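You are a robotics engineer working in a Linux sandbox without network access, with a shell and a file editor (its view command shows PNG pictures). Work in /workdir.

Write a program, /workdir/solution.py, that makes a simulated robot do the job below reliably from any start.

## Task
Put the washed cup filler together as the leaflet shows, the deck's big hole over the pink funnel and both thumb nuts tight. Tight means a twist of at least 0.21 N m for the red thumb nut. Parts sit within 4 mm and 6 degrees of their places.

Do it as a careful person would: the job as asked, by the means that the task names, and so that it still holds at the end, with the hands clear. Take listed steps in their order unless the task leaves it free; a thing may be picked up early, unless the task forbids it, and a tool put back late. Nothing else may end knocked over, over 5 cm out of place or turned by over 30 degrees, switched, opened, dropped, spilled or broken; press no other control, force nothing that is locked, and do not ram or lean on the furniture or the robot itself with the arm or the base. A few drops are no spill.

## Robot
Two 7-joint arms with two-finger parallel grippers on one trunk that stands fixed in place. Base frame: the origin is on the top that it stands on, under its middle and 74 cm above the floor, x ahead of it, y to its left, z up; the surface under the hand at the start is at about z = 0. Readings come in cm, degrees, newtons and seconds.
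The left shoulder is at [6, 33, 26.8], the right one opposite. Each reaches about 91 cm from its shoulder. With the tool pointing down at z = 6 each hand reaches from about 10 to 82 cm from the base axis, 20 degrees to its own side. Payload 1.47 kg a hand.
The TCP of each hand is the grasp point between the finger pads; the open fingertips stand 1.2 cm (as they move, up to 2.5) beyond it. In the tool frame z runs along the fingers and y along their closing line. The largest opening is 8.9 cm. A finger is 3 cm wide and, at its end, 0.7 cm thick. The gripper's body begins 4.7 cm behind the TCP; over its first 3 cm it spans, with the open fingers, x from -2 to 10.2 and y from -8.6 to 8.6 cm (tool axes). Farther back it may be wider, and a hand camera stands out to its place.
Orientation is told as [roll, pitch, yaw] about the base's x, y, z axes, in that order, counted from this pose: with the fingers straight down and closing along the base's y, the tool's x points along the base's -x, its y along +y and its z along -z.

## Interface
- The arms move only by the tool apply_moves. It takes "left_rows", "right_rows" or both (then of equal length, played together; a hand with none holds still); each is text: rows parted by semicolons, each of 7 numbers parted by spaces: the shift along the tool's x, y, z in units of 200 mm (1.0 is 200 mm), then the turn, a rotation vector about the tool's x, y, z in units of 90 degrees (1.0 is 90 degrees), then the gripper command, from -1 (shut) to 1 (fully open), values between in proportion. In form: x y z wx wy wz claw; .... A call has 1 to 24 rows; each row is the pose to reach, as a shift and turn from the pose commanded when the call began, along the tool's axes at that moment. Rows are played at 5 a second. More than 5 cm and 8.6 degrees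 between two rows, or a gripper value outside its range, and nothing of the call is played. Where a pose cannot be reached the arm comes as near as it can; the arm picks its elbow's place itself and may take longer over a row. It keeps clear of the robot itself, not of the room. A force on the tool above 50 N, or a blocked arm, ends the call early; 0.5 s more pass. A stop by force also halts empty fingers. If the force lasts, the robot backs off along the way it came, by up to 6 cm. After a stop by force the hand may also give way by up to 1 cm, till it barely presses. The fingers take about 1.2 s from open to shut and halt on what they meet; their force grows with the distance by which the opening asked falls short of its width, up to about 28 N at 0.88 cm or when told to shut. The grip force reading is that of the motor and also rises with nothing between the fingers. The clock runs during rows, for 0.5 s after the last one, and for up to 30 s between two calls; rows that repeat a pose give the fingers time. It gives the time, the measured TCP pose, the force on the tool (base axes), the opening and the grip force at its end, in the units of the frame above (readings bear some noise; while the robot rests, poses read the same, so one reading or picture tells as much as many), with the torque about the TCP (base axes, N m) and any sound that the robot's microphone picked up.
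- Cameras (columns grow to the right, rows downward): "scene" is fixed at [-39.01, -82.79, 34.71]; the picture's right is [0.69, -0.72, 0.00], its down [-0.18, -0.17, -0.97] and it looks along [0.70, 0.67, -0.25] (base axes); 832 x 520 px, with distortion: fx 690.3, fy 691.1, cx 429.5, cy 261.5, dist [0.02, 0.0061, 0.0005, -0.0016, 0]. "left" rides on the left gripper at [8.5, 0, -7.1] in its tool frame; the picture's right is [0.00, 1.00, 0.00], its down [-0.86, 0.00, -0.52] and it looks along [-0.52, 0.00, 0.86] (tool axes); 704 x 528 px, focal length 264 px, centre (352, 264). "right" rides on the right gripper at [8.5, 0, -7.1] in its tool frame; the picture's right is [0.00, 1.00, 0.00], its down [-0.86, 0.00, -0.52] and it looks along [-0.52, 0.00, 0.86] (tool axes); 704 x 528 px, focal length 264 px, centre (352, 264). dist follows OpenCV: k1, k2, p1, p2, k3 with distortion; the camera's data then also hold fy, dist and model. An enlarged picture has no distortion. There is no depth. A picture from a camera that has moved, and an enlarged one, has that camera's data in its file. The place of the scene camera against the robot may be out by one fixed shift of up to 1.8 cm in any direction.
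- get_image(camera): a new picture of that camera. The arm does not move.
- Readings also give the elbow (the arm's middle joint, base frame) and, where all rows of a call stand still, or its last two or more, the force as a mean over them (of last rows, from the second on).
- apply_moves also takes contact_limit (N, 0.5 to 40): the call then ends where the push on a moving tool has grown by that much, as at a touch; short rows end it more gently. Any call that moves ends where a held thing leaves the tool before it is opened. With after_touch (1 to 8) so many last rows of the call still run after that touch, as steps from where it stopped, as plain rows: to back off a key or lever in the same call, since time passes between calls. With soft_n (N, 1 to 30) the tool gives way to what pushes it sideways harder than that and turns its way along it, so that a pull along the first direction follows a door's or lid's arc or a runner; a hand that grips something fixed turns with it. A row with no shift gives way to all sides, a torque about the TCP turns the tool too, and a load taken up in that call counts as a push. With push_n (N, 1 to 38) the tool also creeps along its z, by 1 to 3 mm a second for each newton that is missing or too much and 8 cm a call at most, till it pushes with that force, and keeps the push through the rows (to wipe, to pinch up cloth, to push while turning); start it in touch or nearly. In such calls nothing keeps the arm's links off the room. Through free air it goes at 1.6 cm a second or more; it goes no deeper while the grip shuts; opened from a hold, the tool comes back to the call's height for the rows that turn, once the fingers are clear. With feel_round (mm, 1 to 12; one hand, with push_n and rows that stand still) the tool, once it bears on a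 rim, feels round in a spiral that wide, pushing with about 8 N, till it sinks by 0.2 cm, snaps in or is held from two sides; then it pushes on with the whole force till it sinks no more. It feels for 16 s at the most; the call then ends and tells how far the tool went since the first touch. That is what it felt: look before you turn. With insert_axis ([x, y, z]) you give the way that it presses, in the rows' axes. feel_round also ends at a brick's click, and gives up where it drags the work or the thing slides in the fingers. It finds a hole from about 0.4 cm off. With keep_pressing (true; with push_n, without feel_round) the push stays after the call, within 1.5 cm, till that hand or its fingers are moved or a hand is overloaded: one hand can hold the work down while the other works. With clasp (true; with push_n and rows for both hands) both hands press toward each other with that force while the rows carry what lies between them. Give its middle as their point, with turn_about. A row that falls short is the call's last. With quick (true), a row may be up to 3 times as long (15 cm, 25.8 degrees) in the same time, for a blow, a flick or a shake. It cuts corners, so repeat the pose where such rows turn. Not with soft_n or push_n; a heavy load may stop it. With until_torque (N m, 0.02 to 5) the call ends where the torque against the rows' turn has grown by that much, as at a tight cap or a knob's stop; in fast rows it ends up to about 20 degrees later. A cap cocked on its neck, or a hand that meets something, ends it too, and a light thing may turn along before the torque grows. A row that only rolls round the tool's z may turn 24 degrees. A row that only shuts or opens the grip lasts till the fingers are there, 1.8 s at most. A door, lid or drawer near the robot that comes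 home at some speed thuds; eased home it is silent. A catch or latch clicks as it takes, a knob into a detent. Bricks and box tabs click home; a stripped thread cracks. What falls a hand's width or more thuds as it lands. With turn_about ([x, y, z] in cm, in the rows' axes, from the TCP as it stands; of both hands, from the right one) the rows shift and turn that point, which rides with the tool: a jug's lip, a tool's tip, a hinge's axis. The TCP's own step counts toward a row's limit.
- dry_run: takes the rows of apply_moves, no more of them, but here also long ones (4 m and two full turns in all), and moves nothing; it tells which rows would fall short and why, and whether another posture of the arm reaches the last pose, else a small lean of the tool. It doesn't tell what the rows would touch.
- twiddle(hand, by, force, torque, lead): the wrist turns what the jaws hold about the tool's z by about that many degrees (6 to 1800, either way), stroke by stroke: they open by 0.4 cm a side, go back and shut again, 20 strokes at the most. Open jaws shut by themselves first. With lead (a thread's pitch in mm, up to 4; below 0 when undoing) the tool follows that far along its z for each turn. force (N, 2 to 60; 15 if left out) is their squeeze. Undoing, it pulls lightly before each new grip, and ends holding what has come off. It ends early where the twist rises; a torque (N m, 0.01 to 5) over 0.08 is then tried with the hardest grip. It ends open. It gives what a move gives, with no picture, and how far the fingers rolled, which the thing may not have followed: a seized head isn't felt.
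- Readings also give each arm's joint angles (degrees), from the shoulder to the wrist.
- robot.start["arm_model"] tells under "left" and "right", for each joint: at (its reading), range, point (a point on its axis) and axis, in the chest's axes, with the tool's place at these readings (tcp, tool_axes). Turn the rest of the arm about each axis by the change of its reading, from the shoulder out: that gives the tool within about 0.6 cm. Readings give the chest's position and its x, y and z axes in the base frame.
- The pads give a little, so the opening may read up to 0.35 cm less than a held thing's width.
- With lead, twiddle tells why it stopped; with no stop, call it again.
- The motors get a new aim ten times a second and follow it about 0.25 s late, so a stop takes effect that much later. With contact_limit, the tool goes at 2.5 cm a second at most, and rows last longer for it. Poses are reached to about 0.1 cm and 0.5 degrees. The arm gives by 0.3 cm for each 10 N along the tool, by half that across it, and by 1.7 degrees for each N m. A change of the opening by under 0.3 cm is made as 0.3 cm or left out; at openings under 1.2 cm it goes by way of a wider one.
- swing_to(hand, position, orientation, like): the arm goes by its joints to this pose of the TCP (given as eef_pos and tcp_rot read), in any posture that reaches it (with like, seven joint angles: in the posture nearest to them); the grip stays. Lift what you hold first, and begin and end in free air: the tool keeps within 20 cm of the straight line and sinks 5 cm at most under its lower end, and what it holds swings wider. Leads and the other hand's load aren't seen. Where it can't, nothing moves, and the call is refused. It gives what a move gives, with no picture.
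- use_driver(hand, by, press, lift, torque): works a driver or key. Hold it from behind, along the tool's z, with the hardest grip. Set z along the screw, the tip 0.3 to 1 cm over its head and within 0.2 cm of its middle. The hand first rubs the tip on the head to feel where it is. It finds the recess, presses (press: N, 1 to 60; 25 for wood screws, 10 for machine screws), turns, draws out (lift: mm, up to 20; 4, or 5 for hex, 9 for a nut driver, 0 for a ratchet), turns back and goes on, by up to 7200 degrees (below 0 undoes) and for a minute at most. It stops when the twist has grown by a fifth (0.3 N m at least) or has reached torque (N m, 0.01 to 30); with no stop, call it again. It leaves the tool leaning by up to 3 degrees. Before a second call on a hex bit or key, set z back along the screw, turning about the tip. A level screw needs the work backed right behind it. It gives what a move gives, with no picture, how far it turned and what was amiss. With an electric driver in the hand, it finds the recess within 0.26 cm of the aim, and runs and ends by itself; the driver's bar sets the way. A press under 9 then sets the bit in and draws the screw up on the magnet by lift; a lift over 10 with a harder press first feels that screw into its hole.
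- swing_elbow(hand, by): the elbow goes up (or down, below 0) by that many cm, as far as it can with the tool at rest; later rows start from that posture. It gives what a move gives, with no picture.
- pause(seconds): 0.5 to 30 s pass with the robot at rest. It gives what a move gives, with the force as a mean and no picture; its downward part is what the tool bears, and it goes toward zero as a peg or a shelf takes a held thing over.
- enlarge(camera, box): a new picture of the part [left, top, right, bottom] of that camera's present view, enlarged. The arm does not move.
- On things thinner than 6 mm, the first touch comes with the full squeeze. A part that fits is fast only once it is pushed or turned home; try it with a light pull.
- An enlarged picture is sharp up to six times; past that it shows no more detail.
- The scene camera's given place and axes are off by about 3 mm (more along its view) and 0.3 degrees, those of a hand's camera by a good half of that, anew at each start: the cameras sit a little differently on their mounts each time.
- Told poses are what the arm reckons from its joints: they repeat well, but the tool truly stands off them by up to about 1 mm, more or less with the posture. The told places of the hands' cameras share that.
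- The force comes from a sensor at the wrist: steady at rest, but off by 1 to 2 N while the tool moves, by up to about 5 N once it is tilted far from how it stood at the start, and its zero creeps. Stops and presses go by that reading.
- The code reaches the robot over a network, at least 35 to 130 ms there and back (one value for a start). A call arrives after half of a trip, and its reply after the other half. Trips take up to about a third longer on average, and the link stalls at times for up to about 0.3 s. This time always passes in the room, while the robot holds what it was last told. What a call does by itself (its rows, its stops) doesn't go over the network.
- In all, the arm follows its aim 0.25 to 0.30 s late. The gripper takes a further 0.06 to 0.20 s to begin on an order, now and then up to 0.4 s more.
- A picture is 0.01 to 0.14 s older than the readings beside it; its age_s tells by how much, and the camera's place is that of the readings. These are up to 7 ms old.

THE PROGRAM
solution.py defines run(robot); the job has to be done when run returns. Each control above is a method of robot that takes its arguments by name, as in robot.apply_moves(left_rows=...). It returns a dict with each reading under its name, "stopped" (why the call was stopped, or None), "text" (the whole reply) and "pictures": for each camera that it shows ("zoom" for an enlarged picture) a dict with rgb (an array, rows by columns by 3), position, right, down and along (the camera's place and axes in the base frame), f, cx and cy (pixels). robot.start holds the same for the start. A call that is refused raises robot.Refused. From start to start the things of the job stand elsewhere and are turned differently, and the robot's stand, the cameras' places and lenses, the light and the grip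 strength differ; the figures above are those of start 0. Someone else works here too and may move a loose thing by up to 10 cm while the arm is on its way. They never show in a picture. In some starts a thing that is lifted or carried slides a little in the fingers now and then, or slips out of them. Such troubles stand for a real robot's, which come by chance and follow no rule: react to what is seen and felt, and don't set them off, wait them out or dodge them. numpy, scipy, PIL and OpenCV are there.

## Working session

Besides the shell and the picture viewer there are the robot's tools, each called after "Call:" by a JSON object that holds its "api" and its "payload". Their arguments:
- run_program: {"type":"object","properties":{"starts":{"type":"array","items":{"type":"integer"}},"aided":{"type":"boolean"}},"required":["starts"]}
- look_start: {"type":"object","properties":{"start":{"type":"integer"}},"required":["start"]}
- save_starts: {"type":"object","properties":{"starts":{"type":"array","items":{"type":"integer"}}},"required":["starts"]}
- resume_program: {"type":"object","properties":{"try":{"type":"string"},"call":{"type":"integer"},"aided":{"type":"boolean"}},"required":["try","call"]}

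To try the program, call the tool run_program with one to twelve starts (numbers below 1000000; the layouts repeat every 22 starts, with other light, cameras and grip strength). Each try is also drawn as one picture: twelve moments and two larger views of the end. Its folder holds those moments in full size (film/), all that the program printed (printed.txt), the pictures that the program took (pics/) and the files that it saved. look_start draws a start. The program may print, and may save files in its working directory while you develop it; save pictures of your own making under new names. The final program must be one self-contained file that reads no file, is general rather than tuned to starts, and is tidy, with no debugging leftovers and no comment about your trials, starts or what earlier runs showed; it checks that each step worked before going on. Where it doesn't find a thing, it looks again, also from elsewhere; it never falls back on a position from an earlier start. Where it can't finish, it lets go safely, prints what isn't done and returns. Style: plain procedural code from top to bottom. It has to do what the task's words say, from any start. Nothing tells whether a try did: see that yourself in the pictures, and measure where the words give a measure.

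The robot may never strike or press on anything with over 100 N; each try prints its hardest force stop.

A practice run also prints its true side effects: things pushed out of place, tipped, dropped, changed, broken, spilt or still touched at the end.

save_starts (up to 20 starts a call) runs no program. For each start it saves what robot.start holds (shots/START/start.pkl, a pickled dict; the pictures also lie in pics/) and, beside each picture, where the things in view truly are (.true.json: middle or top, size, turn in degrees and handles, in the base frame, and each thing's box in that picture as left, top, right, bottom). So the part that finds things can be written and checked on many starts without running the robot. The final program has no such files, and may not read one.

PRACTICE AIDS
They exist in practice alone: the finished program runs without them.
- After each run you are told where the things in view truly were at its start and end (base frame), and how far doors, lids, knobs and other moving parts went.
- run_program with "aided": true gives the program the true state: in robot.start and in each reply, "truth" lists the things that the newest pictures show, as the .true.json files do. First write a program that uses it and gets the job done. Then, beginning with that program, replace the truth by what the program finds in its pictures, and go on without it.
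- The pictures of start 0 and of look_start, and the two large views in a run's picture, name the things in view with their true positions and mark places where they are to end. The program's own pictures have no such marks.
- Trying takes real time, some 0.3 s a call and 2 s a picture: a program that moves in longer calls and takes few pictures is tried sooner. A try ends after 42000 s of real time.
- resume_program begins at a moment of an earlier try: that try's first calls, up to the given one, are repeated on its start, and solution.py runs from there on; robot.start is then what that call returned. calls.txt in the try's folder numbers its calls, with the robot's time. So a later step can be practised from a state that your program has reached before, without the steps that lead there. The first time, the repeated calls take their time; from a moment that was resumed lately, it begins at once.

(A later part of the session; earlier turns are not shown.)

```bash
cd /workdir; ls; wc -l src/*.py; cat build.sh; cat src/00_head.py src/10_shapes.py
```

```text
__pycache__
build.sh
lib0.py
old
pics
resume.sh
runs
shots
solution.py
src
start0
sub.py
tmp
   72 src/00_head.py
   66 src/10_shapes.py
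  160 src/20_edges.py
  195 src/25_motion.py
  195 src/30_vision.py
  276 src/35_search.py
  153 src/50_plan.py
  430 src/60_job.py
 1547 total
#!/bin/sh
# dev build: ./build.sh ; final: ./build.sh final
cd /workdir
if [ "$1" = final ]; then cat src/*.py | grep -v '#D$' > solution.py; else cat src/*.py tmp/dev.py > solution.py; [ -n "$1" ] && echo "$1" >> solution.py; fi
python3 -m py_compile solution.py && wc -l solution.py
"""Puts the cup filler together. Lengths are in cm, angles in degrees, poses are 4 x 4 matrices."""
import math

import cv2
import numpy as np
from scipy.spatial.transform import Rotation

HANDS = ('left', 'right')
state = {}


class Trouble(Exception):
    """A step did not work as meant."""


# ---------------------------------------------------------------- poses

def shift(x, y, z):
    pose = np.eye(4)
    pose[:3, 3] = x, y, z
    return pose


def spin(x, y, z):
    """The turn by a rotation vector."""
    pose = np.eye(4)
    pose[:3, :3] = Rotation.from_rotvec([x, y, z], degrees=True).as_matrix()
    return pose


def standing(x, y, z, yaw=0.0):
    return shift(x, y, z) @ spin(0, 0, yaw)


def yaw_of(pose):
    return math.degrees(math.atan2(-pose[0, 1], pose[1, 1]))


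def tilt_of(pose):
    return math.degrees(math.acos(np.clip(pose[2, 2], -1, 1)))


def rotation_vector(pose):
    return Rotation.from_matrix(pose[:3, :3]).as_rotvec(degrees=True)


def wrapped(angle, period=360.0):
    return (angle + period / 2) % period - period / 2


def inverse(pose):
    return np.linalg.inv(pose)


def moved(pose, points):
    return points @ pose[:3, :3].T + pose[:3, 3]


def gap(a, b):
    """The distance and the angle between two poses."""
    return np.linalg.norm(a[:3, 3] - b[:3, 3]), np.linalg.norm(rotation_vector(inverse(a) @ b))


def between(a, b, share):
    pose = a @ spin(*rotation_vector(inverse(a) @ b) * share)
    pose[:3, 3] = a[:3, 3] + (b[:3, 3] - a[:3, 3]) * share
    return pose


DOWN = spin(0, 180, 0)


# ---------------------------------------------------------------- the parts

def profile(*corners):
    """Radius against height, from the bottom up."""
    corners = np.array(corners, float)
    corners[:, 1] += np.arange(len(corners)) * 1e-6
    return corners


def round_piece(x, y, *corners):
    return x, y, profile(*corners)


def on_circle(radius, count):
    return [(radius * math.cos(a), radius * math.sin(a)) for a in np.arange(count) * 2 * np.pi / count]


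def shape(solids=(), holes=(), slabs=(), spacing=0.25):
    return dict(solids=list(solids), holes=list(holes), slabs=list(slabs), spacing=spacing)


RING, RODS = (-5.2, 0.0), [(0.0, 0.0), (10.4, 0.0)]
PINS, CUPS = on_circle(6.2, 3), on_circle(5.2, 6)
PLATE = np.array([(-8.8, -8.5), (12.0, -8.5), (12.0, 8.5), (-8.8, 8.5)])
BRIDGE = np.array([(-6.6, -1.3), (-1.8, -2.8), (1.8, -2.8), (6.6, -1.3),
                   (6.6, 1.3), (1.8, 2.8), (-1.8, 2.8), (-6.6, 1.3)])

SHAPES = {
    'frame': shape(
        [round_piece(*rod, (0.6, 1), (0.6, 17.47), (0.29, 17.5), (0.29, 19.63)) for rod in RODS]
        + [round_piece(*pin, (0.39, 1), (0.39, 2.6), (0.21, 2.8)) for pin in PINS]
        + [round_piece(*RING, (2.56, 8.85), (2.56, 9.4))],
        [round_piece(*RING, (1.78, 8.85), (1.87, 9.4))],
        [(PLATE, profile((0, 0), (0.14, 1)))], spacing=0.4),
    'funnel': shape(
        [round_piece(0, 0, (1.65, 0), (1.65, 2.4), (2.2, 2.4), (2.7, 3.6), (2.7, 5.2))],
        [round_piece(0, 0, (1.51, 0), (1.51, 2.58), (2.49, 3.6), (2.49, 5.2))], spacing=0.35),
    'leg': shape(
        [round_piece(0, 0, (0.9, 0), (0.9, 11.42), (0.82, 11.5), (0.4, 11.5), (0.4, 11.8), (0.22, 12))], spacing=0.2),
    'deck': shape(
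        [round_piece(0, 0, (7.9, 0), (7.9, 0.6), (0.97, 0.6), (0.97, 2.5), (0.88, 2.6))],
        [round_piece(0, 0, (0.65, 0), (0.65, 2.6)), round_piece(*RING, (1.89, 0), (1.97, 0.6))]
        + [round_piece(*pin, (0.5, 0), (0.58, 0.6)) for pin in PINS], spacing=0.4),
    'cup wheel': shape(
        [round_piece(0, 0, (7.9, 0), (7.9, 0.8), (1.5, 0.8), (1.5, 2.02), (1.4, 2.12))],
        [round_piece(0, 0, (1.03, 0), (1.03, 2.12))]
        + [round_piece(*cup, (1.97, 0), (1.97, 0.68), (2.06, 0.8)) for cup in CUPS], spacing=0.5),
    'tube': shape(
        [round_piece(0, 0, (1.78, 0), (1.9, 0.17), (1.9, 0.75), (2.15, 0.75), (2.15, 2.15), (1.9, 2.15),
                     (1.9, 2.73), (1.78, 2.9))],
        [round_piece(0, 0, (1.64, 0), (1.64, 2.9))], spacing=0.35),
    'cover wheel': shape(
        [round_piece(0, 0, (7.9, 0), (7.9, 0.8), (1.4, 0.8), (1.4, 1.9), (1.3, 2))],
        [round_piece(0, 0, (0.66, 0), (0.66, 2))]
        + [round_piece(*cup, (2.05, 0), (2.02, 0.65), (2.16, 0.8)) for cup in CUPS], spacing=0.5),
    'bridge': shape(
        holes=[round_piece(0, 0, (2.03, 0), (2.1, 1))] + [round_piece(x, 0, (0.365, 0), (0.44, 1)) for x in (-5.2, 5.2)],
        slabs=[(BRIDGE, profile((0, 0), (0, 1)))]),
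    'nut': shape([round_piece(0, 0, (0.7, 0), (0.7, 0.4), (1.43, 0.4), (1.35, 1.5))],
                 [round_piece(0, 0, (0.33, 0), (0.42, 1.5))], spacing=0.15),
    'hopper': shape(
        [round_piece(0, 0, (1.95, 0), (1.95, 2.2), (2.57, 2.2), (2.57, 5.25), (5.3, 8.22), (5.3, 9.8))],
        [round_piece(0, 0, (1.77, 0), (1.77, 4.85), (5.08, 8.25), (5.08, 9.8))], spacing=0.5),
}
```

```bash
cd /workdir; cat src/20_edges.py src/25_motion.py
```

```text
# ---------------------------------------------------------------- a part's edges, as a camera sees them

def inside(shape, points, slack=0.012):
    """Which points, given in the shape's own frame, lie within its material."""
    x, y, z = points[..., 0], points[..., 1], points[..., 2]
    filled = np.zeros(x.shape, bool)
    for cx, cy, outline in shape['solids']:
        radius = np.interp(z, outline[:, 1], outline[:, 0], left=0, right=0)
        filled |= np.hypot(x - cx, y - cy) < radius - slack
    for corners, outline in shape['slabs']:
        inset = np.interp(z, outline[:, 1], outline[:, 0], left=np.inf, right=np.inf)
        within = np.ones(x.shape, bool)
        for a, b in zip(corners, np.roll(corners, -1, 0)):
            along = (b - a) / np.linalg.norm(b - a)
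            within &= along[0] * (y - a[1]) - along[1] * (x - a[0]) > inset + slack
        filled |= within
    for cx, cy, outline in shape['holes']:
        radius = np.interp(z, outline[:, 1], outline[:, 0], left=-1, right=-1)
        filled &= np.hypot(x - cx, y - cy) > radius + slack
    return filled


def segment(a, b, spacing):
    """Points along a straight edge, each with the edge's direction."""
    a, b = np.array(a, float), np.array(b, float)
    length = np.linalg.norm(b - a)
    count = max(3, int(length / spacing))
    share = ((np.arange(count) + 0.5) / count)[:, None]
    return np.hstack([a + (b - a) * share, np.tile((b - a) / length, (count, 1))])


def circle(cx, cy, z, radius, spacing):
    """Points round a level circle, each with the edge's direction."""
    angle = np.linspace(0, 2 * np.pi, max(14, int(2 * np.pi * radius / spacing)), endpoint=False)
    cos, sin = np.cos(angle), np.sin(angle)
    return np.stack([cx + radius * cos, cy + radius * sin, z + 0 * cos, -sin, cos, 0 * cos], 1)


def all_edges(shape, eye):
    """Every rim of the shape, and the flanks of its round pieces as seen from the eye."""
    spacing = shape['spacing']
    edges = []
    for cx, cy, outline in shape['solids'] + shape['holes']:
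        edges += [circle(cx, cy, z, radius, spacing) for radius, z in outline]
    for cx, cy, outline in shape['solids']:
        away = math.hypot(eye[0] - cx, eye[1] - cy)
        toward = math.atan2(eye[1] - cy, eye[0] - cx)
        for (r0, z0), (r1, z1) in zip(outline[:-1], outline[1:]):
            at_eye = r0 + (r1 - r0) * (eye[2] - z0) / (z1 - z0)
            if z1 - z0 > 1.0 and abs(at_eye) < 0.9 * away:
                for side in (-1, 1):
                    a = toward + side * math.acos(at_eye / away)
                    edges.append(segment([cx + r0 * math.cos(a), cy + r0 * math.sin(a), z0],
                                         [cx + r1 * math.cos(a), cy + r1 * math.sin(a), z1], spacing))
    for corners, outline in shape['slabs']:
        for inset, z in outline:
            rim = corners - inset * np.sign(corners)
            edges += [segment([*a, z], [*b, z], spacing) for a, b in zip(rim, np.roll(rim, -1, 0))]
    return np.vstack(edges)


def crossing(box, points, eye):
    """From which share of the way to the eye, and up to which, each point's ray runs within the box."""
    with np.errstate(divide='ignore', invalid='ignore'):
        shares = (box[:, None] - points) / (eye - points)
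    return np.maximum(np.nanmax(shares.min(0), 1), 0), np.minimum(np.nanmin(shares.max(0), 1), 1)


def hidden(part, points, eye):
    """Which points the part hides from the eye."""
    back = inverse(part['pose'])
    points, eye = moved(back, points), moved(back, eye)
    first, last = crossing(BOUNDS[part['kind']], points, eye)
    hit = last > first
    if hit.any():
        ray = eye - points[hit]
        length = np.linalg.norm(ray, axis=1)
        steps = np.concatenate([[0.04, 0.08, 0.15, 0.25], np.arange(0.4, ((last - first)[hit] * length).max(), 0.35)])
        shares = first[hit, None] + steps / length[:, None]
        hit[hit] = inside(SHAPES[part['kind']], points[hit, None] + ray[:, None] * shares[..., None]).any(1)
    return hit


def bounds(shape):
    points = all_edges(shape, [0, 0, 0])[:, :3]
    return np.array([points.min(0), points.max(0)])


def outline(shape):
    """Points spread over the shape's rims and flanks."""
    points = np.vstack([all_edges(shape, eye)[:, :3] for eye in ([99, 0, 0], [0, 99, 0])])
    return points[np.unique(np.rint(points / 0.7), axis=0, return_index=True)[1]]


def filling(shape):
    """Points spread through the shape's material."""
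    points = np.random.default_rng(0).uniform(*bounds(shape), (3000, 3))
    return points[inside(shape, points, 0.06)][:40]


BOUNDS, OUTLINES, FILLINGS = ({kind: measure(SHAPES[kind]) for kind in SHAPES} for measure in (bounds, outline, filling))


def rims(part):
    return moved(part['pose'], all_edges(SHAPES[part['kind']], [0, 0, 0])[:, :3])


def middle_of(part):
    return moved(part['pose'], BOUNDS[part['kind']].mean(0))


def is_wide(kind):
    return BOUNDS[kind][1, 1] > 5


def fingertip(width):
    """How far the fingertips stand beyond the TCP at that opening."""
    return math.sqrt(5.5 ** 2 - (width / 2 - 0.9) ** 2) - 3.0


def gripper_boxes(width):
    """The gripper at that opening, as boxes in the tool's frame. The last is the camera."""
    tip, half = fingertip(width), width / 2
    boxes = []
    for low, high, out in ((1.2, 0, 0.75), (4, 1.2, 1.5), (5.2, 4, 2.6), (6.4, 5.2, 3.8), (9, 6.4, 5)):
        out = min(half + out, 8.6)
        boxes += [[(-1.5, half, tip - low), (1.5, out, tip - high)], [(-1.5, -out, tip - low), (1.5, -half, tip - high)]]
    boxes += [[(-2, -5.2, -16), (3.6, 5.2, -4.8)], [(-5.7, -3, -12), (-2, 3, -7.7)], [(3.6, -2, -14), (8, 2, -10)],
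              [(7.3, -2.5, -12), (10.2, 2.5, -5.5)]]
    return np.array(boxes, float)


def project(view, points):
    """Pixels and depths of points in the base frame."""
    local = (points - view['camera'][:3, 3]) @ view['camera'][:3, :3]
    depth = np.maximum(local[..., 2], 0.1)
    return view['centre'] + view['f'] * local[..., :2] / depth[..., None], depth


def in_sight(view, points):
    """Which points lie in the picture and are not behind the gripper."""
    pixels = project(view, points)[0]
    seen = ((pixels > 3) & (pixels < np.array(view['rgb'].shape[1::-1]) - 3)).all(1)
    back = inverse(view['tool'])
    for box in gripper_boxes(view['width'])[:-1]:
        first, last = crossing(box, moved(back, points), moved(back, view['camera'][:3, 3]))
        seen &= last < first + 0.02
    return seen


def seen_edges(view, part, others=()):
    """The part's edge points, in its own frame, that the view should show."""
    eye = view['camera'][:3, 3]
    edges = all_edges(SHAPES[part['kind']], moved(inverse(part['pose']), eye))
    edges = edges[in_sight(view, moved(part['pose'], edges[:, :3]))]
    for thing in [part, *others]:
        edges = edges[~hidden(thing, moved(part['pose'], edges[:, :3]), eye)]
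    return edges


# ---------------------------------------------------------------- moving the arms

SIDE = {'left': 1, 'right': -1}
SAFE_HEIGHT = 22.0
TRAVEL_HEIGHT = 24.5
FULL_OPENING = 8.89


def command(name, **arguments):
    state['calls'] = state.get('calls', 0) + 1  #D
    try:
        reply = getattr(state['robot'], name)(**arguments)
    except state['robot'].Refused as refusal:
        raise Trouble('the robot refused a call (%s)' % refusal)
    if 'left_eef_pos' in reply:
        state['readings'] = reply
    if reply.get('heard'): note('   heard', reply['heard'], reply.get('time'))  #D
    return reply


def reading(hand, name):
    return state['readings'][hand + '_' + name]


def tool_pose(hand):
    pose = shift(*reading(hand, 'eef_pos'))
    pose[:3, :3] = Rotation.from_euler('xyz', reading(hand, 'tcp_rot'), degrees=True).as_matrix()
    return pose @ DOWN


def other_hand(hand):
    return HANDS[1 - HANDS.index(hand)]


def bearing(hand, pose):
    """The pose's distance and direction from the shoulder, and how far the wrist is wound there."""
    dx, dy = pose[:2, 3] - state['shoulder'][hand]
    direction = math.degrees(math.atan2(dy, dx))
    return math.hypot(dx, dy), direction, SIDE[hand] * (yaw_of(pose) - direction) % 360


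def present_winding(hand):
    by_joint = reading(hand, 'joint angles')[6] + 180
    return by_joint + wrapped(bearing(hand, state['aim'][hand])[2] - by_joint)


def about_shoulder(hand, distance, direction, height, winding):
    """The upright tool pose with that bearing."""
    turned = standing(*state['shoulder'][hand], height, direction)
    return turned @ standing(distance, 0, 0, SIDE[hand] * winding) @ DOWN


def line(start, end, step=4.0):
    distance, angle = gap(start, end)
    count = max(1, math.ceil(distance / step), math.ceil(angle / 7.5))
    return [between(start, end, (k + 1) / count) for k in range(count)]


def arc(hand, start, end, winding):
    """The way round the shoulder from start to end, which never winds the wrist past its stops."""
    first = np.array([*bearing(hand, start)[:2], start[2, 3], winding])
    distance, direction, end_winding = bearing(hand, end)
    last = np.array([distance, direction, end[2, 3], end_winding])
    leans = [inverse(about_shoulder(hand, *place)) @ pose for place, pose in ((first, start), (last, end))]
    count = 1
    while True:
        shares = np.arange(count + 1) / count
        poses = [about_shoulder(hand, *(first + (last - first) * s)) @ between(*leans, s) for s in shares]
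        excess = (np.array([gap(a, b) for a, b in zip(poses, poses[1:])]) / [4.0, 7.8]).max()
        if excess <= 1:
            return poses[1:]
        count = math.ceil(count * excess)


def raised(pose, rise):
    return shift(0, 0, rise) @ pose


def above(hand, pose, height):
    """The pose, brought up to at least that height, and to where the arm has room and reach there."""
    outward, height = pose[:2, 3] - state['shoulder'][hand], max(height, pose[2, 3])
    distance = np.linalg.norm(outward)
    handy = np.clip(distance, 21, 70.5 - (height / 12) ** 2)
    return shift(*outward * (handy / distance - 1), height - pose[2, 3]) @ pose


def route(hand, start, end, winding, height):
    """The three stretches from start to end: up to the height, across and down."""
    up, over = above(hand, start, height), above(hand, end, height)
    winding += wrapped(bearing(hand, up)[2] - winding)
    return [line(start, up), arc(hand, up, over, winding), line(over, end)]


def rows_for(hand, poses):
    back = inverse(state['aim'][hand])
    claw = np.clip(2 * state['opening'][hand] / FULL_OPENING - 1, -1, 1)
    rows = [[*(back @ pose)[:3, 3] / 20, *rotation_vector(back @ pose) / 90, claw] for pose in poses]
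    return {hand + '_rows': '; '.join(' '.join('%.6f' % value for value in row) for row in rows)}


def nearest_on(way, pose):
    """That pose on the way which lies nearest to the given one."""
    choices = [between(a, b, share) for a, b in zip(way, way[1:]) for share in np.linspace(0, 1, 21)]
    return min(choices, key=lambda choice: math.dist(choice[:3, 3], pose[:3, 3]))


def play(hand, poses, **options):
    """Passes through the poses. Returns why the robot stopped early, if it did."""
    for first in range(0, len(poses), 24):
        some = poses[first:first + 24]
        stopped = command('apply_moves', **rows_for(hand, some), **options)['stopped']
        distance, angle = gap(some[-1], tool_pose(hand))
        if not stopped and (distance > 1 or angle > 4):
            stopped = 'out of reach'
        if stopped:
            note('   stopped:', stopped[:100], reading(hand, 'force'), reading(hand, 'eef_pos'))  #D
            on_line = "on the row's line" in stopped
            state['aim'][hand] = nearest_on([state['aim'][hand], *some], tool_pose(hand)) if on_line else tool_pose(hand)
            return stopped
        state['aim'][hand] = some[-1]
    return None


def reckon(hand):
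    """In free air, draws the reckoned aim toward the measured pose."""
    distance, angle = gap(state['aim'][hand], tool_pose(hand))
    if distance > 0.2 or angle > 0.6: note('   reckon', round(distance, 2), round(angle, 2))  #D
    share = 1 if distance > 0.2 or angle > 0.6 else 0.35
    state['aim'][hand] = between(state['aim'][hand], tool_pose(hand), share)


def follow(hand, poses):
    """Passes through poses in free air."""
    stopped = play(hand, poses)
    if stopped:
        raise Trouble('the %s arm did not get where it was sent (%s)' % (hand, stopped))
    reckon(hand)


def move(hand, goal, step=4.0):
    follow(hand, line(state['aim'][hand], goal, step))


def travel(hand, goal, height=TRAVEL_HEIGHT):
    follow(hand, sum(route(hand, state['aim'][hand], goal, present_winding(hand), height), []))


def feel(hand, goal, step, limit=6):
    """Moves straight toward the goal until something is touched. Returns why it stopped early, if it did."""
    return play(hand, line(state['aim'][hand], goal, step), contact_limit=limit)


def in_reach(hand, goals):
    """Whether the arm can travel to each of the goals in turn; each comes with the height for the way there."""
    poses, winding = [state['aim'][hand]], present_winding(hand)
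    for goal, height in goals:
        up, across, down = route(hand, poses[-1], goal, winding, height)
        way = [up[-1], *across[::-1][::len(across) // 4 + 1][::-1], down[-1]] if height else [goal]
        poses += [pose for last, pose in zip([poses[-1], *way], way) if max(gap(last, pose)) > 0.01]
        winding = bearing(hand, across[-1])[2]
    try:
        text = command('dry_run', **rows_for(hand, poses[1:] or poses))['text']
    except Trouble as trouble:
        note('   dry run refused', trouble)  #D
        return False
    if 'every row is in reach' not in text: note('   dry run:', [np.round(bearing(hand, g)).tolist() for g, h in goals], len(poses) - 1, text[:160])  #D
    return 'every row is in reach' in text


def set_opening(hand, width):
    state['opening'][hand] = width
    return play(hand, [state['aim'][hand]])


def raise_elbow(hand):
    """Swings the elbow back to the middle, where the wrist has all its room to turn."""
    last = np.inf
    while 15 < abs(reading(hand, 'joint angles')[2]) < last - 4:
        last = abs(reading(hand, 'joint angles')[2])
        command('swing_elbow', hand=hand, by=20)
        reckon(hand)


def park(hand):
    if not state['parked'][hand]:
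        travel(hand, about_shoulder(hand, 30, SIDE[hand] * 45, 38, np.clip(present_winding(hand), 70, 290)), 30)
        state['parked'][hand] = True


def clear_way_for(hand):
    park(other_hand(hand))
    state['parked'][hand] = False
    raise_elbow(hand)
```

```bash
cd /workdir; cat src/30_vision.py src/35_search.py
```

```text
# ---------------------------------------------------------------- pictures, and fitting parts to them

WIDTH, HEIGHT, DIRECTIONS = 704, 528, 12
GREY = (0, 180, 0, 0.27)
COLOURS = {  # hue, its tolerance, least and most saturation
    'frame': GREY, 'deck': GREY, 'cup wheel': GREY, 'bridge': GREY, 'hopper': (0, 180, 0, 0.4),
    'funnel': (-18, 12, 0.45, 1), 'leg': (224, 16, 0.25, 1), 'tube': (20, 10, 0.62, 1),
    'cover wheel': (128, 38, 0.14, 1), 'nut': (2, 9, 0.42, 1), 'table': (30, 9, 0.25, 0.64)}


def camera_pose(picture):
    pose = shift(*picture['position'])
    pose[:3, :3] = np.stack([picture['right'], picture['down'], picture['along']], 1)
    return pose


def make_view(hand, picture, width):
    told = camera_pose(picture)
    soft = cv2.GaussianBlur(np.sqrt(picture['rgb'].astype(np.float32)) * 16, (0, 0), 1.1)
    return dict(rgb=picture['rgb'], f=picture['f'], centre=np.array([picture['cx'], picture['cy']]), width=width,
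                told=told, camera=told @ state['camera error'][hand], tool=told @ inverse(state['mount'][hand]),
                slopes=(cv2.Sobel(soft, -1, 1, 0) / 8, cv2.Sobel(soft, -1, 0, 1) / 8))


def look(hand, points=None):
    """The hand camera's whole picture, or that part of it which holds the points, enlarged."""
    box = [0, 0, WIDTH, HEIGHT]
    if points is not None:
        whole = dict(camera=tool_pose(hand) @ state['mount'][hand], f=state['f'][hand], centre=np.array(box[2:]) / 2)
        pixels = np.clip(project(whole, points)[0], 0, box[2:])
        low, high = pixels.min(0), pixels.max(0)
        size = np.array(box[2:]) * np.clip(((high - low + 16) / box[2:]).max(), 1 / 6, 1)
        corner = np.clip((low + high - size) / 2, 0, box[2:] - size)
        box = [int(value) for value in (*corner, *(corner + size))]
    picture = command('enlarge', camera=hand, box=box)['pictures']['zoom']
    return make_view(hand, picture, reading(hand, 'grip_width'))


def look_at(hand, part, margin=0.8):
    return look(hand, np.vstack([rims(part) + step for step in np.vstack([np.eye(3), -np.eye(3)]) * margin]))


def pixel_values(image, pixels, *layer):
    columns = np.clip(pixels[..., 0].astype(int), 0, image.shape[-1] - 1)
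    rows = np.clip(pixels[..., 1].astype(int), 0, image.shape[-2] - 1)
    return image[(*layer, rows, columns)]


def colour_mask(view, kind):
    if 'hsv' not in view:
        view['hsv'] = cv2.cvtColor(cv2.GaussianBlur(view['rgb'].astype(np.float32) / 255, (0, 0), 1), cv2.COLOR_RGB2HSV)
    hue, tolerance, least, most = COLOURS[kind]
    saturation = view['hsv'][..., 1]
    return (abs(wrapped(view['hsv'][..., 0] - hue)) <= tolerance) & (saturation >= least) & (saturation <= most)


def edge_distances(view):
    """For each direction, the distance of every pixel from the nearest edge that runs across it."""
    if 'distances' not in view:
        strongest = (view['slopes'][0] ** 2 + view['slopes'][1] ** 2).argmax(2)[..., None]
        dx, dy = (np.take_along_axis(slope, strongest, 2)[..., 0] for slope in view['slopes'])
        edges = cv2.Canny((dx * 50).astype(np.int16), (dy * 50).astype(np.int16), 90, 170, L2gradient=True) > 0
        direction = np.arctan2(dy, dx) / np.pi * DIRECTIONS
        view['distances'] = np.stack([
            cv2.distanceTransform(np.uint8(~edges | (abs(wrapped(direction - k, DIRECTIONS)) > 1.2)), cv2.DIST_L2, 3)
            for k in range(DIRECTIONS)])
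        view['distances'][:, [0, -1]] = view['distances'][:, :, [0, -1]] = 1e3
    return view['distances']


def placed_many(poses, points):
    return points @ poses[:, :3, :3].transpose(0, 2, 1) + poses[:, None, :3, 3]


def nearness(view, edges, poses, slack):
    """For each pose, how closely the edges then lie on edges of the picture, from 0 to 1."""
    scores = []
    for some in np.array_split(poses, len(poses) // 2000 + 1):
        pixels, depth = project(view, placed_many(some, edges[:, :3]))
        along = project(view, placed_many(some, edges[:, :3] + 0.05 * edges[:, 3:]))[0] - pixels
        across = np.rint(np.arctan2(along[..., 0], -along[..., 1]) / np.pi * DIRECTIONS).astype(int) % DIRECTIONS
        distance = pixel_values(edge_distances(view), pixels, across)
        scores.append(np.maximum(0, 1 - distance / (1.5 + slack * view['f'] / depth)).mean(1))
    return np.concatenate(scores)


def twisted(axes, twists):
    """The motions, in the base frame, by shifts along the axes and turns about them."""
    twists = np.atleast_2d(twists)
    motions = np.tile(np.eye(4), (len(twists), 1, 1))
    motions[:, :3, :3] = Rotation.from_rotvec(twists[:, 3:], degrees=True).as_matrix()
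    motions[:, :3, 3] = twists[:, :3]
    return axes @ motions @ inverse(axes)


def thinned(points, count):
    return points[np.linspace(0, len(points) - 1, min(count, len(points))).astype(int)]


def group_edges(view, parts, others):
    """The edges, in the base frame, that the view should show of the parts."""
    edges = []
    for part in parts:
        own = seen_edges(view, part, [thing for thing in [*parts, *others] if thing is not part])
        edges.append(np.hstack([moved(part['pose'], own[:, :3]), own[:, 3:] @ part['pose'][:3, :3].T]))
    return np.vstack(edges)


def displaced(motion, parts):
    return [dict(part, pose=motion @ part['pose']) for part in parts]


def sights_of(views, parts, others, count):
    """Each view that should show something of the parts, with up to that many of their edge points."""
    sights = [(view, thinned(group_edges(view, parts, others), count)) for view in views]
    return [(view, edges) for view, edges in sights if len(edges) > 10]


def rough_fit(views, parts, axes, spread, others=()):
    """The motion of the parts, within that spread along and about the axes, that suits the views best."""
    sights, motion, chance = sights_of(views, parts, others, 160), np.eye(4), np.random.default_rng(0)
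    for scale in (1, 0.45, 0.2) if sights else ():
        twists = chance.uniform(-1, 1, (1200, 6)) * spread * scale
        twists[0] = 0
        motions, slack = twisted(axes, twists) @ motion, 0.1 + 0.3 * scale * max(spread[:3])
        motion = motions[sum(nearness(view, edges, motions, slack) for view, edges in sights).argmax()]
    return motion


def edge_planes(view, edges, pose, reach):
    """Seeks each edge point's edge in the picture, within that reach.

    Returns which were found, the normals of the planes through the camera and the found edges, and cm a pixel.
    """
    pixels, depth = project(view, moved(pose, edges[:, :3]))
    along = project(view, moved(pose, edges[:, :3] + 0.01 * edges[:, 3:]))[0] - pixels
    along /= np.linalg.norm(along, axis=1)[:, None] + 1e-12
    across = along[:, ::-1] * [1, -1]
    grain = depth / view['f']
    limit = np.maximum(reach / grain, 1.5)[:, None]
    steps = np.linspace(-1, 1, 2 * int(min(limit.max() * 3, 80)) + 3) * (limit + 0.4)
    x, y = ((pixels[:, k, None] + across[:, k, None] * steps - 0.5).astype(np.float32) for k in (0, 1))
    dx, dy = (cv2.remap(slope, x, y, cv2.INTER_CUBIC) for slope in view['slopes'])
    rise, skew = (np.linalg.norm(dx * way[:, None, :1] + dy * way[:, None, 1:], axis=2) for way in (across, along))
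    peaks = (rise > np.roll(rise, 1, 1)) & (rise >= np.roll(rise, -1, 1)) & (rise > 2.2 * skew) & (rise > 2)
    peaks[:, [0, -1]] = False
    best = (peaks * rise / (rise + 4) * np.exp(-1.4 * (steps / limit) ** 2)).argmax(1)
    spots = pixels + across * steps[np.arange(len(best)), best][:, None]
    rays = np.c_[(spots - view['centre']) / view['f'], np.ones(len(spots))]
    normals = np.cross(rays, np.c_[along, np.zeros(len(along))]) @ view['camera'][:3, :3].T
    return peaks.any(1), normals / (np.linalg.norm(normals, axis=1)[:, None] + 1e-12), grain


def leverage(axes, points, normals):
    """How far a shift along, or a turn about, each of the axes moves each point along its normal."""
    local, normals = moved(inverse(axes), points), normals @ axes[:3, :3]
    return np.hstack([normals, np.radians(np.cross(local, normals))])


def misses(view, edges, pose, reach):
    """The edge points that were found, their normals, their distances from the found edges, and their weights."""
    found, normals, grain = edge_planes(view, edges, pose, reach)
    points, normals = moved(pose, edges[found, :3]), normals[found]
    distances = ((points - view['camera'][:3, 3]) * normals).sum(1)
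    blur = np.hypot(0.04, 1.5 * grain[found])
    return points, normals, distances, 1 / (blur ** 2 * (1 + (distances / np.maximum(reach / 2.5, grain[found])) ** 2))


def fine_fit(views, parts, axes, spread, others=(), reaches=(0.4, 0.25, 0.15, 0.08)):
    """The motion that lays the parts' edges on those of the pictures, and the share of edges then found."""
    sights, motion = sights_of(views, parts, others, 700), np.eye(4)
    if not sights:
        return motion, 0.0
    stiffness, twist = 1 / (np.square(spread) + 1e-10), np.zeros(6)
    for reach in np.repeat(reaches, 2):
        found = [misses(view, edges, motion, reach) for view, edges in sights]
        points, normals, distances, weights = map(np.concatenate, zip(*found))
        lever = leverage(axes, points, normals)
        twist = twist - np.linalg.solve(lever.T @ (lever * weights[:, None]) + np.diag(stiffness),
                                        lever.T @ (weights * distances) + stiffness * twist)
        motion = twisted(axes, twist)[0]
    return motion, np.concatenate([edge_planes(view, edges, motion, 0.06)[0] for view, edges in sights]).mean()


def fit(views, parts, axes, spread, others=()):
    """The better of two fine fits: one from where the parts are thought to be, one after a rough fit."""
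    motion, score = fine_fit(views, parts, axes, spread, others)
    rough = rough_fit(views, parts, axes, spread, others)
    fine, other_score = fine_fit(views, displaced(rough, parts), axes, spread, others)
    if other_score > score + 0.02:
        motion, score = fine @ rough, other_score
    show(views, displaced(motion, parts), others, score, parts)  #D
    return motion, score


# ---------------------------------------------------------------- finding the parts

COUNTS = {'frame': 1, 'cup wheel': 1, 'cover wheel': 1, 'deck': 1, 'funnel': 1, 'leg': 3, 'tube': 6, 'nut': 2,
          'hopper': 1, 'bridge': 1}
PERIODS = {'frame': 360, 'deck': 360, 'cup wheel': 60, 'cover wheel': 60, 'bridge': 180}
FALLEN_TILTS = {'leg': [90], 'tube': [90], 'nut': [90, 180], 'funnel': [74, 180], 'hopper': [68]}
TURNING = ('cup wheel', 'tube', 'cover wheel')
RACK_HEIGHT = 1.2
GOOD_FIT = 0.6
WORK_AREA = (0, -90, 72, 50)
TABLE_CELLS = np.mgrid[-10:90, -100:70, 0:1].transpose(1, 2, 3, 0)[:, :, 0].astype(float)
LOOKOUTS = [  # hand, distance from the shoulder, direction outward, winding of the wrist
    ('right', 40, 0, 170), ('left', 40, -25, 170), ('left', 28, -30, 45), ('right', 28, 0, 45),
    ('right', 36, 45, 120), ('right', 42, -35, 100), ('left', 36, 10, 120), ('left', 44, -50, 240)]


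def the(kind):
    return next(part for part in state['parts'] if part['kind'] == kind)


def assembly():
    return [part for part in state['parts'] if part['seated']]


def loose_parts(kind=None):
    return [part for part in state['parts'] if not part['seated'] and kind in (None, part['kind'])]


def other_parts(*these):
    return [part for part in state['parts'] if not any(part is this for this in these)]


def missing(kind):
    return COUNTS[kind] - sum(part['kind'] == kind for part in state['parts'])


def lose(part):
    """Notes that the part is no longer where it was thought to be."""
    state['lost at'] = middle_of(part)[:2]
    if part['kind'] == 'frame':
        state['frame lost'] = True
    else:
        state['parts'] = other_parts(part)


def around(spot, reach):
    return (*spot - reach, *spot + reach)


def resting(kind, tilt, level):
    """The part's pose when it rests at that tilt on that level, with its middle over the origin."""
    points = rims(dict(kind=kind, pose=spin(0, tilt, 0)))
    return shift(-(points[:, 0].min() + points[:, 0].max()) / 2, 0, level - points[:, 2].min()) @ spin(0, tilt, 0)


def colour_share(view, kind, poses):
    return pixel_values(colour_mask(view, kind), project(view, placed_many(poses, FILLINGS[kind]))[0]).mean(1)


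def spread_over(poses, places):
    spread = np.tile(poses, (len(places), 1, 1))
    spread[:, :3, 3] += np.repeat(places, len(poses), 0)
    return spread


def candidates(view, kind, area, tilt=0, level=0):
    """Where in the area (x and y from, x and y to) the view may show such a part, and how likely that is."""
    rest, eye = resting(kind, tilt, level), np.array([0, 0.1, 60])
    period = 360 if tilt % 180 else PERIODS.get(kind, 1)
    step = np.clip(np.ptp(BOUNDS[kind], axis=0)[2 if tilt % 180 else 0] / 20, 0.3, 0.9)
    grid = np.mgrid[area[0]:area[2]:step, area[1]:area[3]:step, 0:1].reshape(3, -1).T
    grid = grid[in_sight(view, grid + [0, 0, level + 1])]
    places = grid[colour_share(view, kind, spread_over(rest[None], grid)) > (0.1 if tilt == 90 else 0.35)]
    poses = spread_over(np.array([spin(0, 0, yaw) @ rest for yaw in np.arange(0, period, 7.5)]), places)
    shares = np.concatenate([colour_share(view, kind, some) for some in np.array_split(poses, len(poses) // 5000 + 1)])
    poses, shares = poses[shares > 0.45], shares[shares > 0.45]
    edges = all_edges(SHAPES[kind], moved(inverse(rest), eye))
    edges = thinned(edges[~hidden(dict(kind=kind, pose=rest), moved(rest, edges[:, :3]), eye)], 90)
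    scores = nearness(view, edges, poses, step) * np.sqrt(shares)
    middles, found = placed_many(poses, BOUNDS[kind].mean(0)[None])[:, 0], []
    while len(found) < COUNTS[kind] + 3 and scores.max(initial=0) > 0.27:
        best = scores.argmax()
        found.append((scores[best], dict(kind=kind, pose=poses[best], seated=kind == 'frame', stray=False, tried=[])))
        scores[np.linalg.norm(middles - middles[best], axis=1) < BOUNDS[kind][1, 1] * 1.2] = 0
    return [(score, part) for score, part in found if in_sight(view, moved(part['pose'], FILLINGS[kind])).mean() > 0.8]


def refit(views, part, spread):
    """The part as the views show it near where it is thought to stand, and how well that fits."""
    turn = 8 if part['kind'] in PERIODS or 5 < tilt_of(part['pose']) < 175 else 0
    motion, score = fit(views, [part], shift(*middle_of(part)), [spread, spread, 0, 0, 0, turn], other_parts(part))
    return dict(part, pose=motion @ part['pose']), score


def place_is_taken(part):
    """Whether the part would stand on the same spot as a known one."""
    return any(math.dist(middle_of(part)[:2], middle_of(known)[:2])
               < max(BOUNDS[part['kind']][1, 1], BOUNDS[known['kind']][1, 1]) for known in state['parts'])


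def room_is_taken(part):
    """Whether the part would fill the same room as a known one."""
    for known in state['parts']:
        within = inside(SHAPES[known['kind']], moved(inverse(known['pose']) @ part['pose'], FILLINGS[part['kind']]))
        near = math.dist(middle_of(part), middle_of(known)) < 1.7
        if within.mean() > 0.35 or near and (known['kind'] == part['kind'] or is_wide(part['kind'])):
            return True
    return False


def search_laid_out(hand, view):
    """Adds to the known parts the missing ones that the view shows standing as they were laid out."""
    for kind in COUNTS:
        level = RACK_HEIGHT if kind == 'leg' else 0
        for likelihood, part in candidates(view, kind, WORK_AREA, 0, level) if missing(kind) else []:
            if missing(kind) and not place_is_taken(part):
                part, score = refit([look_at(hand, part)], part, 0.8)
                note('  ', kind, np.round(part['pose'][:2, 3], 1), 'likely %.2f fit %.2f' % (likelihood, score))  #D
                if score > GOOD_FIT and not place_is_taken(part):
                    state['parts'].append(part)


def stray_candidates(view, kind, area):
    """The likeliest poses of a part that may lie in any way, on the table or on the assembly."""
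    floors = [(area, 0.4)] + [(around(middle_of(part)[:2], 9), part['pose'][2, 3] + 0.8)
                              for part in assembly()[1:] if is_wide(part['kind'])][-1:]
    found = [entry for area, level in floors for tilt in [0] + FALLEN_TILTS.get(kind, [])
             for entry in candidates(view, kind, area, tilt, level) if not room_is_taken(entry[1])]
    found.sort(key=lambda entry: -entry[0])
    for likelihood, part in found[:5]: note('   hope', kind, np.round(middle_of(part), 1), round(tilt_of(part['pose'])), 'likely %.2f' % likelihood)  #D
    return [part for _, part in found[:4 + missing(kind)]]


def fit_freely(views, part):
    """The part as two views show it, at whatever height and tilt, and how well that fits."""
    for spread in ([0.7, 0.7, 2.5, 16, 16, 16], [0.25, 0.25, 0.8, 6, 6, 6]):
        axes = views[0]['camera'].copy()
        axes[:3, 3] = middle_of(part)
        motion, score = fit(views, [part], axes, spread, state['parts'])
        part = dict(part, pose=motion @ part['pose'])
    return part, score


def squared_up(part):
    """The part, with a round one rolled so that its y axis is level, and a nearly upright one set upright."""
    pose, tilt = part['pose'], tilt_of(part['pose'])
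    if tilt < 3:
        x, y, z = middle_of(part) - [0, 0, BOUNDS[part['kind']][:, 2].mean()]
        pose = standing(x, y, z if z > 0.3 else 0, yaw_of(pose))
    elif part['kind'] not in PERIODS:
        pose = standing(*pose[:3, 3], math.degrees(math.atan2(pose[1, 2], pose[0, 2]))) @ spin(0, tilt, 0)
    return dict(part, pose=pose, stray=tilt >= 3 or pose[2, 3] != 0)


def search_strays(hand, view, area):
    """Adds to the known parts the missing ones that lie in the area in any way. Looks at each from two places."""
    hopes = [(part, look_at(hand, part, 1.5))
             for kind in COUNTS if missing(kind) for part in stray_candidates(view, kind, area)]
    if not hopes:
        return
    distance, direction, winding = bearing(hand, state['aim'][hand])
    aside = SIDE[hand] * math.degrees(15 / distance)
    travel(hand, about_shoulder(hand, distance, direction + aside, state['aim'][hand][2, 3], winding))
    fits = []
    for part, first in hopes:
        views = [first, look_at(hand, part, 2.5)]
        fits.append(fit_freely(views, part))
        if part['kind'] == 'leg' and tilt_of(fits[-1][0]['pose']) > 20:
            end_for_end = shift(0, 0, 11.5) @ spin(0, 180, 0)
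            fits.append(fit_freely(views, dict(part, pose=fits[-1][0]['pose'] @ end_for_end)))
    for part, score in sorted(fits, key=lambda entry: -entry[1]):
        note('   stray', part['kind'], np.round(part['pose'][:3, 3], 2), 'tilt %.1f fit %.2f' % (tilt_of(part['pose']), score), room_is_taken(part))  #D
        if score > GOOD_FIT + 0.05 and missing(part['kind']) and not room_is_taken(part):
            state['parts'].append(squared_up(part))


def search_frame(hand, view):
    """Finds the frame again, with all that is on it, after it has been moved."""
    frame = the('frame')
    for likelihood, found in candidates(view, 'frame', around(middle_of(frame)[:2], 16)):
        jump = found['pose'] @ inverse(frame['pose'])
        motion, score = fit([look_at(hand, found)], displaced(jump, assembly()), found['pose'], [0.8, 0.8, 0, 0, 0, 8])
        note('   frame', np.round((motion @ found['pose'])[:3, 3], 1), 'likely %.2f fit %.2f' % (likelihood, score))  #D
        if score > GOOD_FIT - 0.05:
            for part in assembly():
                part['pose'] = motion @ jump @ part['pose']
            state['frame lost'] = False
            return


def bare_table(view):
    """Which cells of the table the view shows to be bare."""
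    cells = TABLE_CELLS.reshape(-1, 3)
    bare = in_sight(view, cells) & pixel_values(colour_mask(view, 'table'), project(view, cells)[0])
    return bare.reshape(TABLE_CELLS.shape[:2])


def lookouts_over(spot):
    """Lookouts above the spot, with the camera turned to different sides."""
    hand = min(HANDS, key=lambda hand: abs(math.dist(spot, state['shoulder'][hand]) - 35))
    distance, direction, _ = bearing(hand, shift(*spot, 0))
    direction = np.clip(SIDE[hand] * direction - 8, -70, 90)
    return [(hand, np.clip(distance, 25, 54), direction, winding) for winding in (170, 70, 280)]


def look_from(hand, distance, direction, winding):
    clear_way_for(hand)
    state['opening'][hand] = FULL_OPENING
    travel(hand, about_shoulder(hand, distance, SIDE[hand] * direction, 42, winding), 30)
    view = look(hand)
    state['harmless'] |= bare_table(view)
    return view


def all_found():
    return not any(map(missing, COUNTS)) and not state['frame lost']


def survey():
    """Looks over the table from one place after another until all parts are known."""
    if all_found():
        return
    spot, round_ = state['lost at'], state['surveys']
    near = [] if spot is None else lookouts_over(spot)
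    state['surveys'] += 1
    for count, (hand, distance, direction, winding) in enumerate(near + LOOKOUTS):
        if all_found() and (round_ or count >= 2):
            break
        try:
            view = look_from(hand, distance, direction - 6 * (round_ % 3), winding + 12 * (round_ % 3))
            if state['frame lost']:
                search_frame(hand, view)
            if near or round_ % 2 and not missing('frame'):
                search_strays(hand, view, around(spot, 25) if count < len(near) else WORK_AREA)
            else:
                search_laid_out(hand, view)
        except Trouble as trouble:
            print('While looking round, %s.' % trouble)
    for part in state['parts']:
        margin = BOUNDS[part['kind']][1, 0] + 2 + BOUNDS[part['kind']][1, 2] / 3
        state['harmless'] |= np.linalg.norm(TABLE_CELLS[..., :2] - middle_of(part)[:2], axis=2) < margin


def calibrate(hand):
    """Finds how the hand's camera really sits, from views of the frame taken from several sides."""
    frame, views = the('frame'), []
    middle = frame['pose'] @ shift(2, 0, 29)
    for winding, aside in ((60, 11), (125, -11), (190, 0)):
        facing = about_shoulder(hand, *bearing(hand, middle)[:2], 29, winding)
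        distance, direction, _ = bearing(hand, facing @ shift(6, SIDE[hand] * aside, 0))
        travel(hand, about_shoulder(hand, np.clip(distance, 22, 60), direction, 29, winding))
        views.append(look_at(hand, frame, 1.0))
    first = rough_fit(views[:1], [frame], frame['pose'], [0.8, 0.8, 0, 0, 0, 2], other_parts(frame)) @ frame['pose']
    sights = [(view, seen_edges(view, dict(frame, pose=first), other_parts(frame))) for view in views]
    stiffness, unknown = 1 / np.square([0.3, 0.3, 0.3, 0.4, 0.4, 0.4, 2, 2, 1e-4, 1e-4, 1e-4, 4]), np.zeros(12)
    for reach in np.repeat((0.7, 0.45, 0.3, 0.15, 0.08), 3):
        error, pose = twisted(np.eye(4), unknown[:6])[0], first @ twisted(np.eye(4), unknown[6:])[0]
        normal, right = np.diag(stiffness), stiffness * unknown
        for view, edges in sights:
            view['camera'] = view['told'] @ error
            points, normals, distances, weights = misses(view, edges, pose, reach)
            lever = np.hstack([-leverage(view['camera'], points, normals), leverage(pose, points, normals)])
            normal, right = normal + lever.T @ (lever * weights[:, None]), right + lever.T @ (weights * distances)
        unknown = unknown - np.linalg.solve(normal, right)
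    score = min(edge_planes(view, edges, pose, 0.06)[0].mean() for view, edges in sights if len(edges))
    note('calibrated', hand, np.round(unknown[:6], 2), np.round(pose[:2, 3], 2), round(yaw_of(pose), 2), 'score %.2f' % score)  #D
    show(views, [dict(frame, pose=pose)], other_parts(frame), score)  #D
    if score < GOOD_FIT - 0.1:
        lose(frame)
        raise Trouble('the frame is not where it was seen')
    motion = pose @ inverse(frame['pose'])
    for part in assembly():
        part['pose'] = motion @ part['pose']
    state['camera error'][hand], state['calibrated'][hand] = error, True
```

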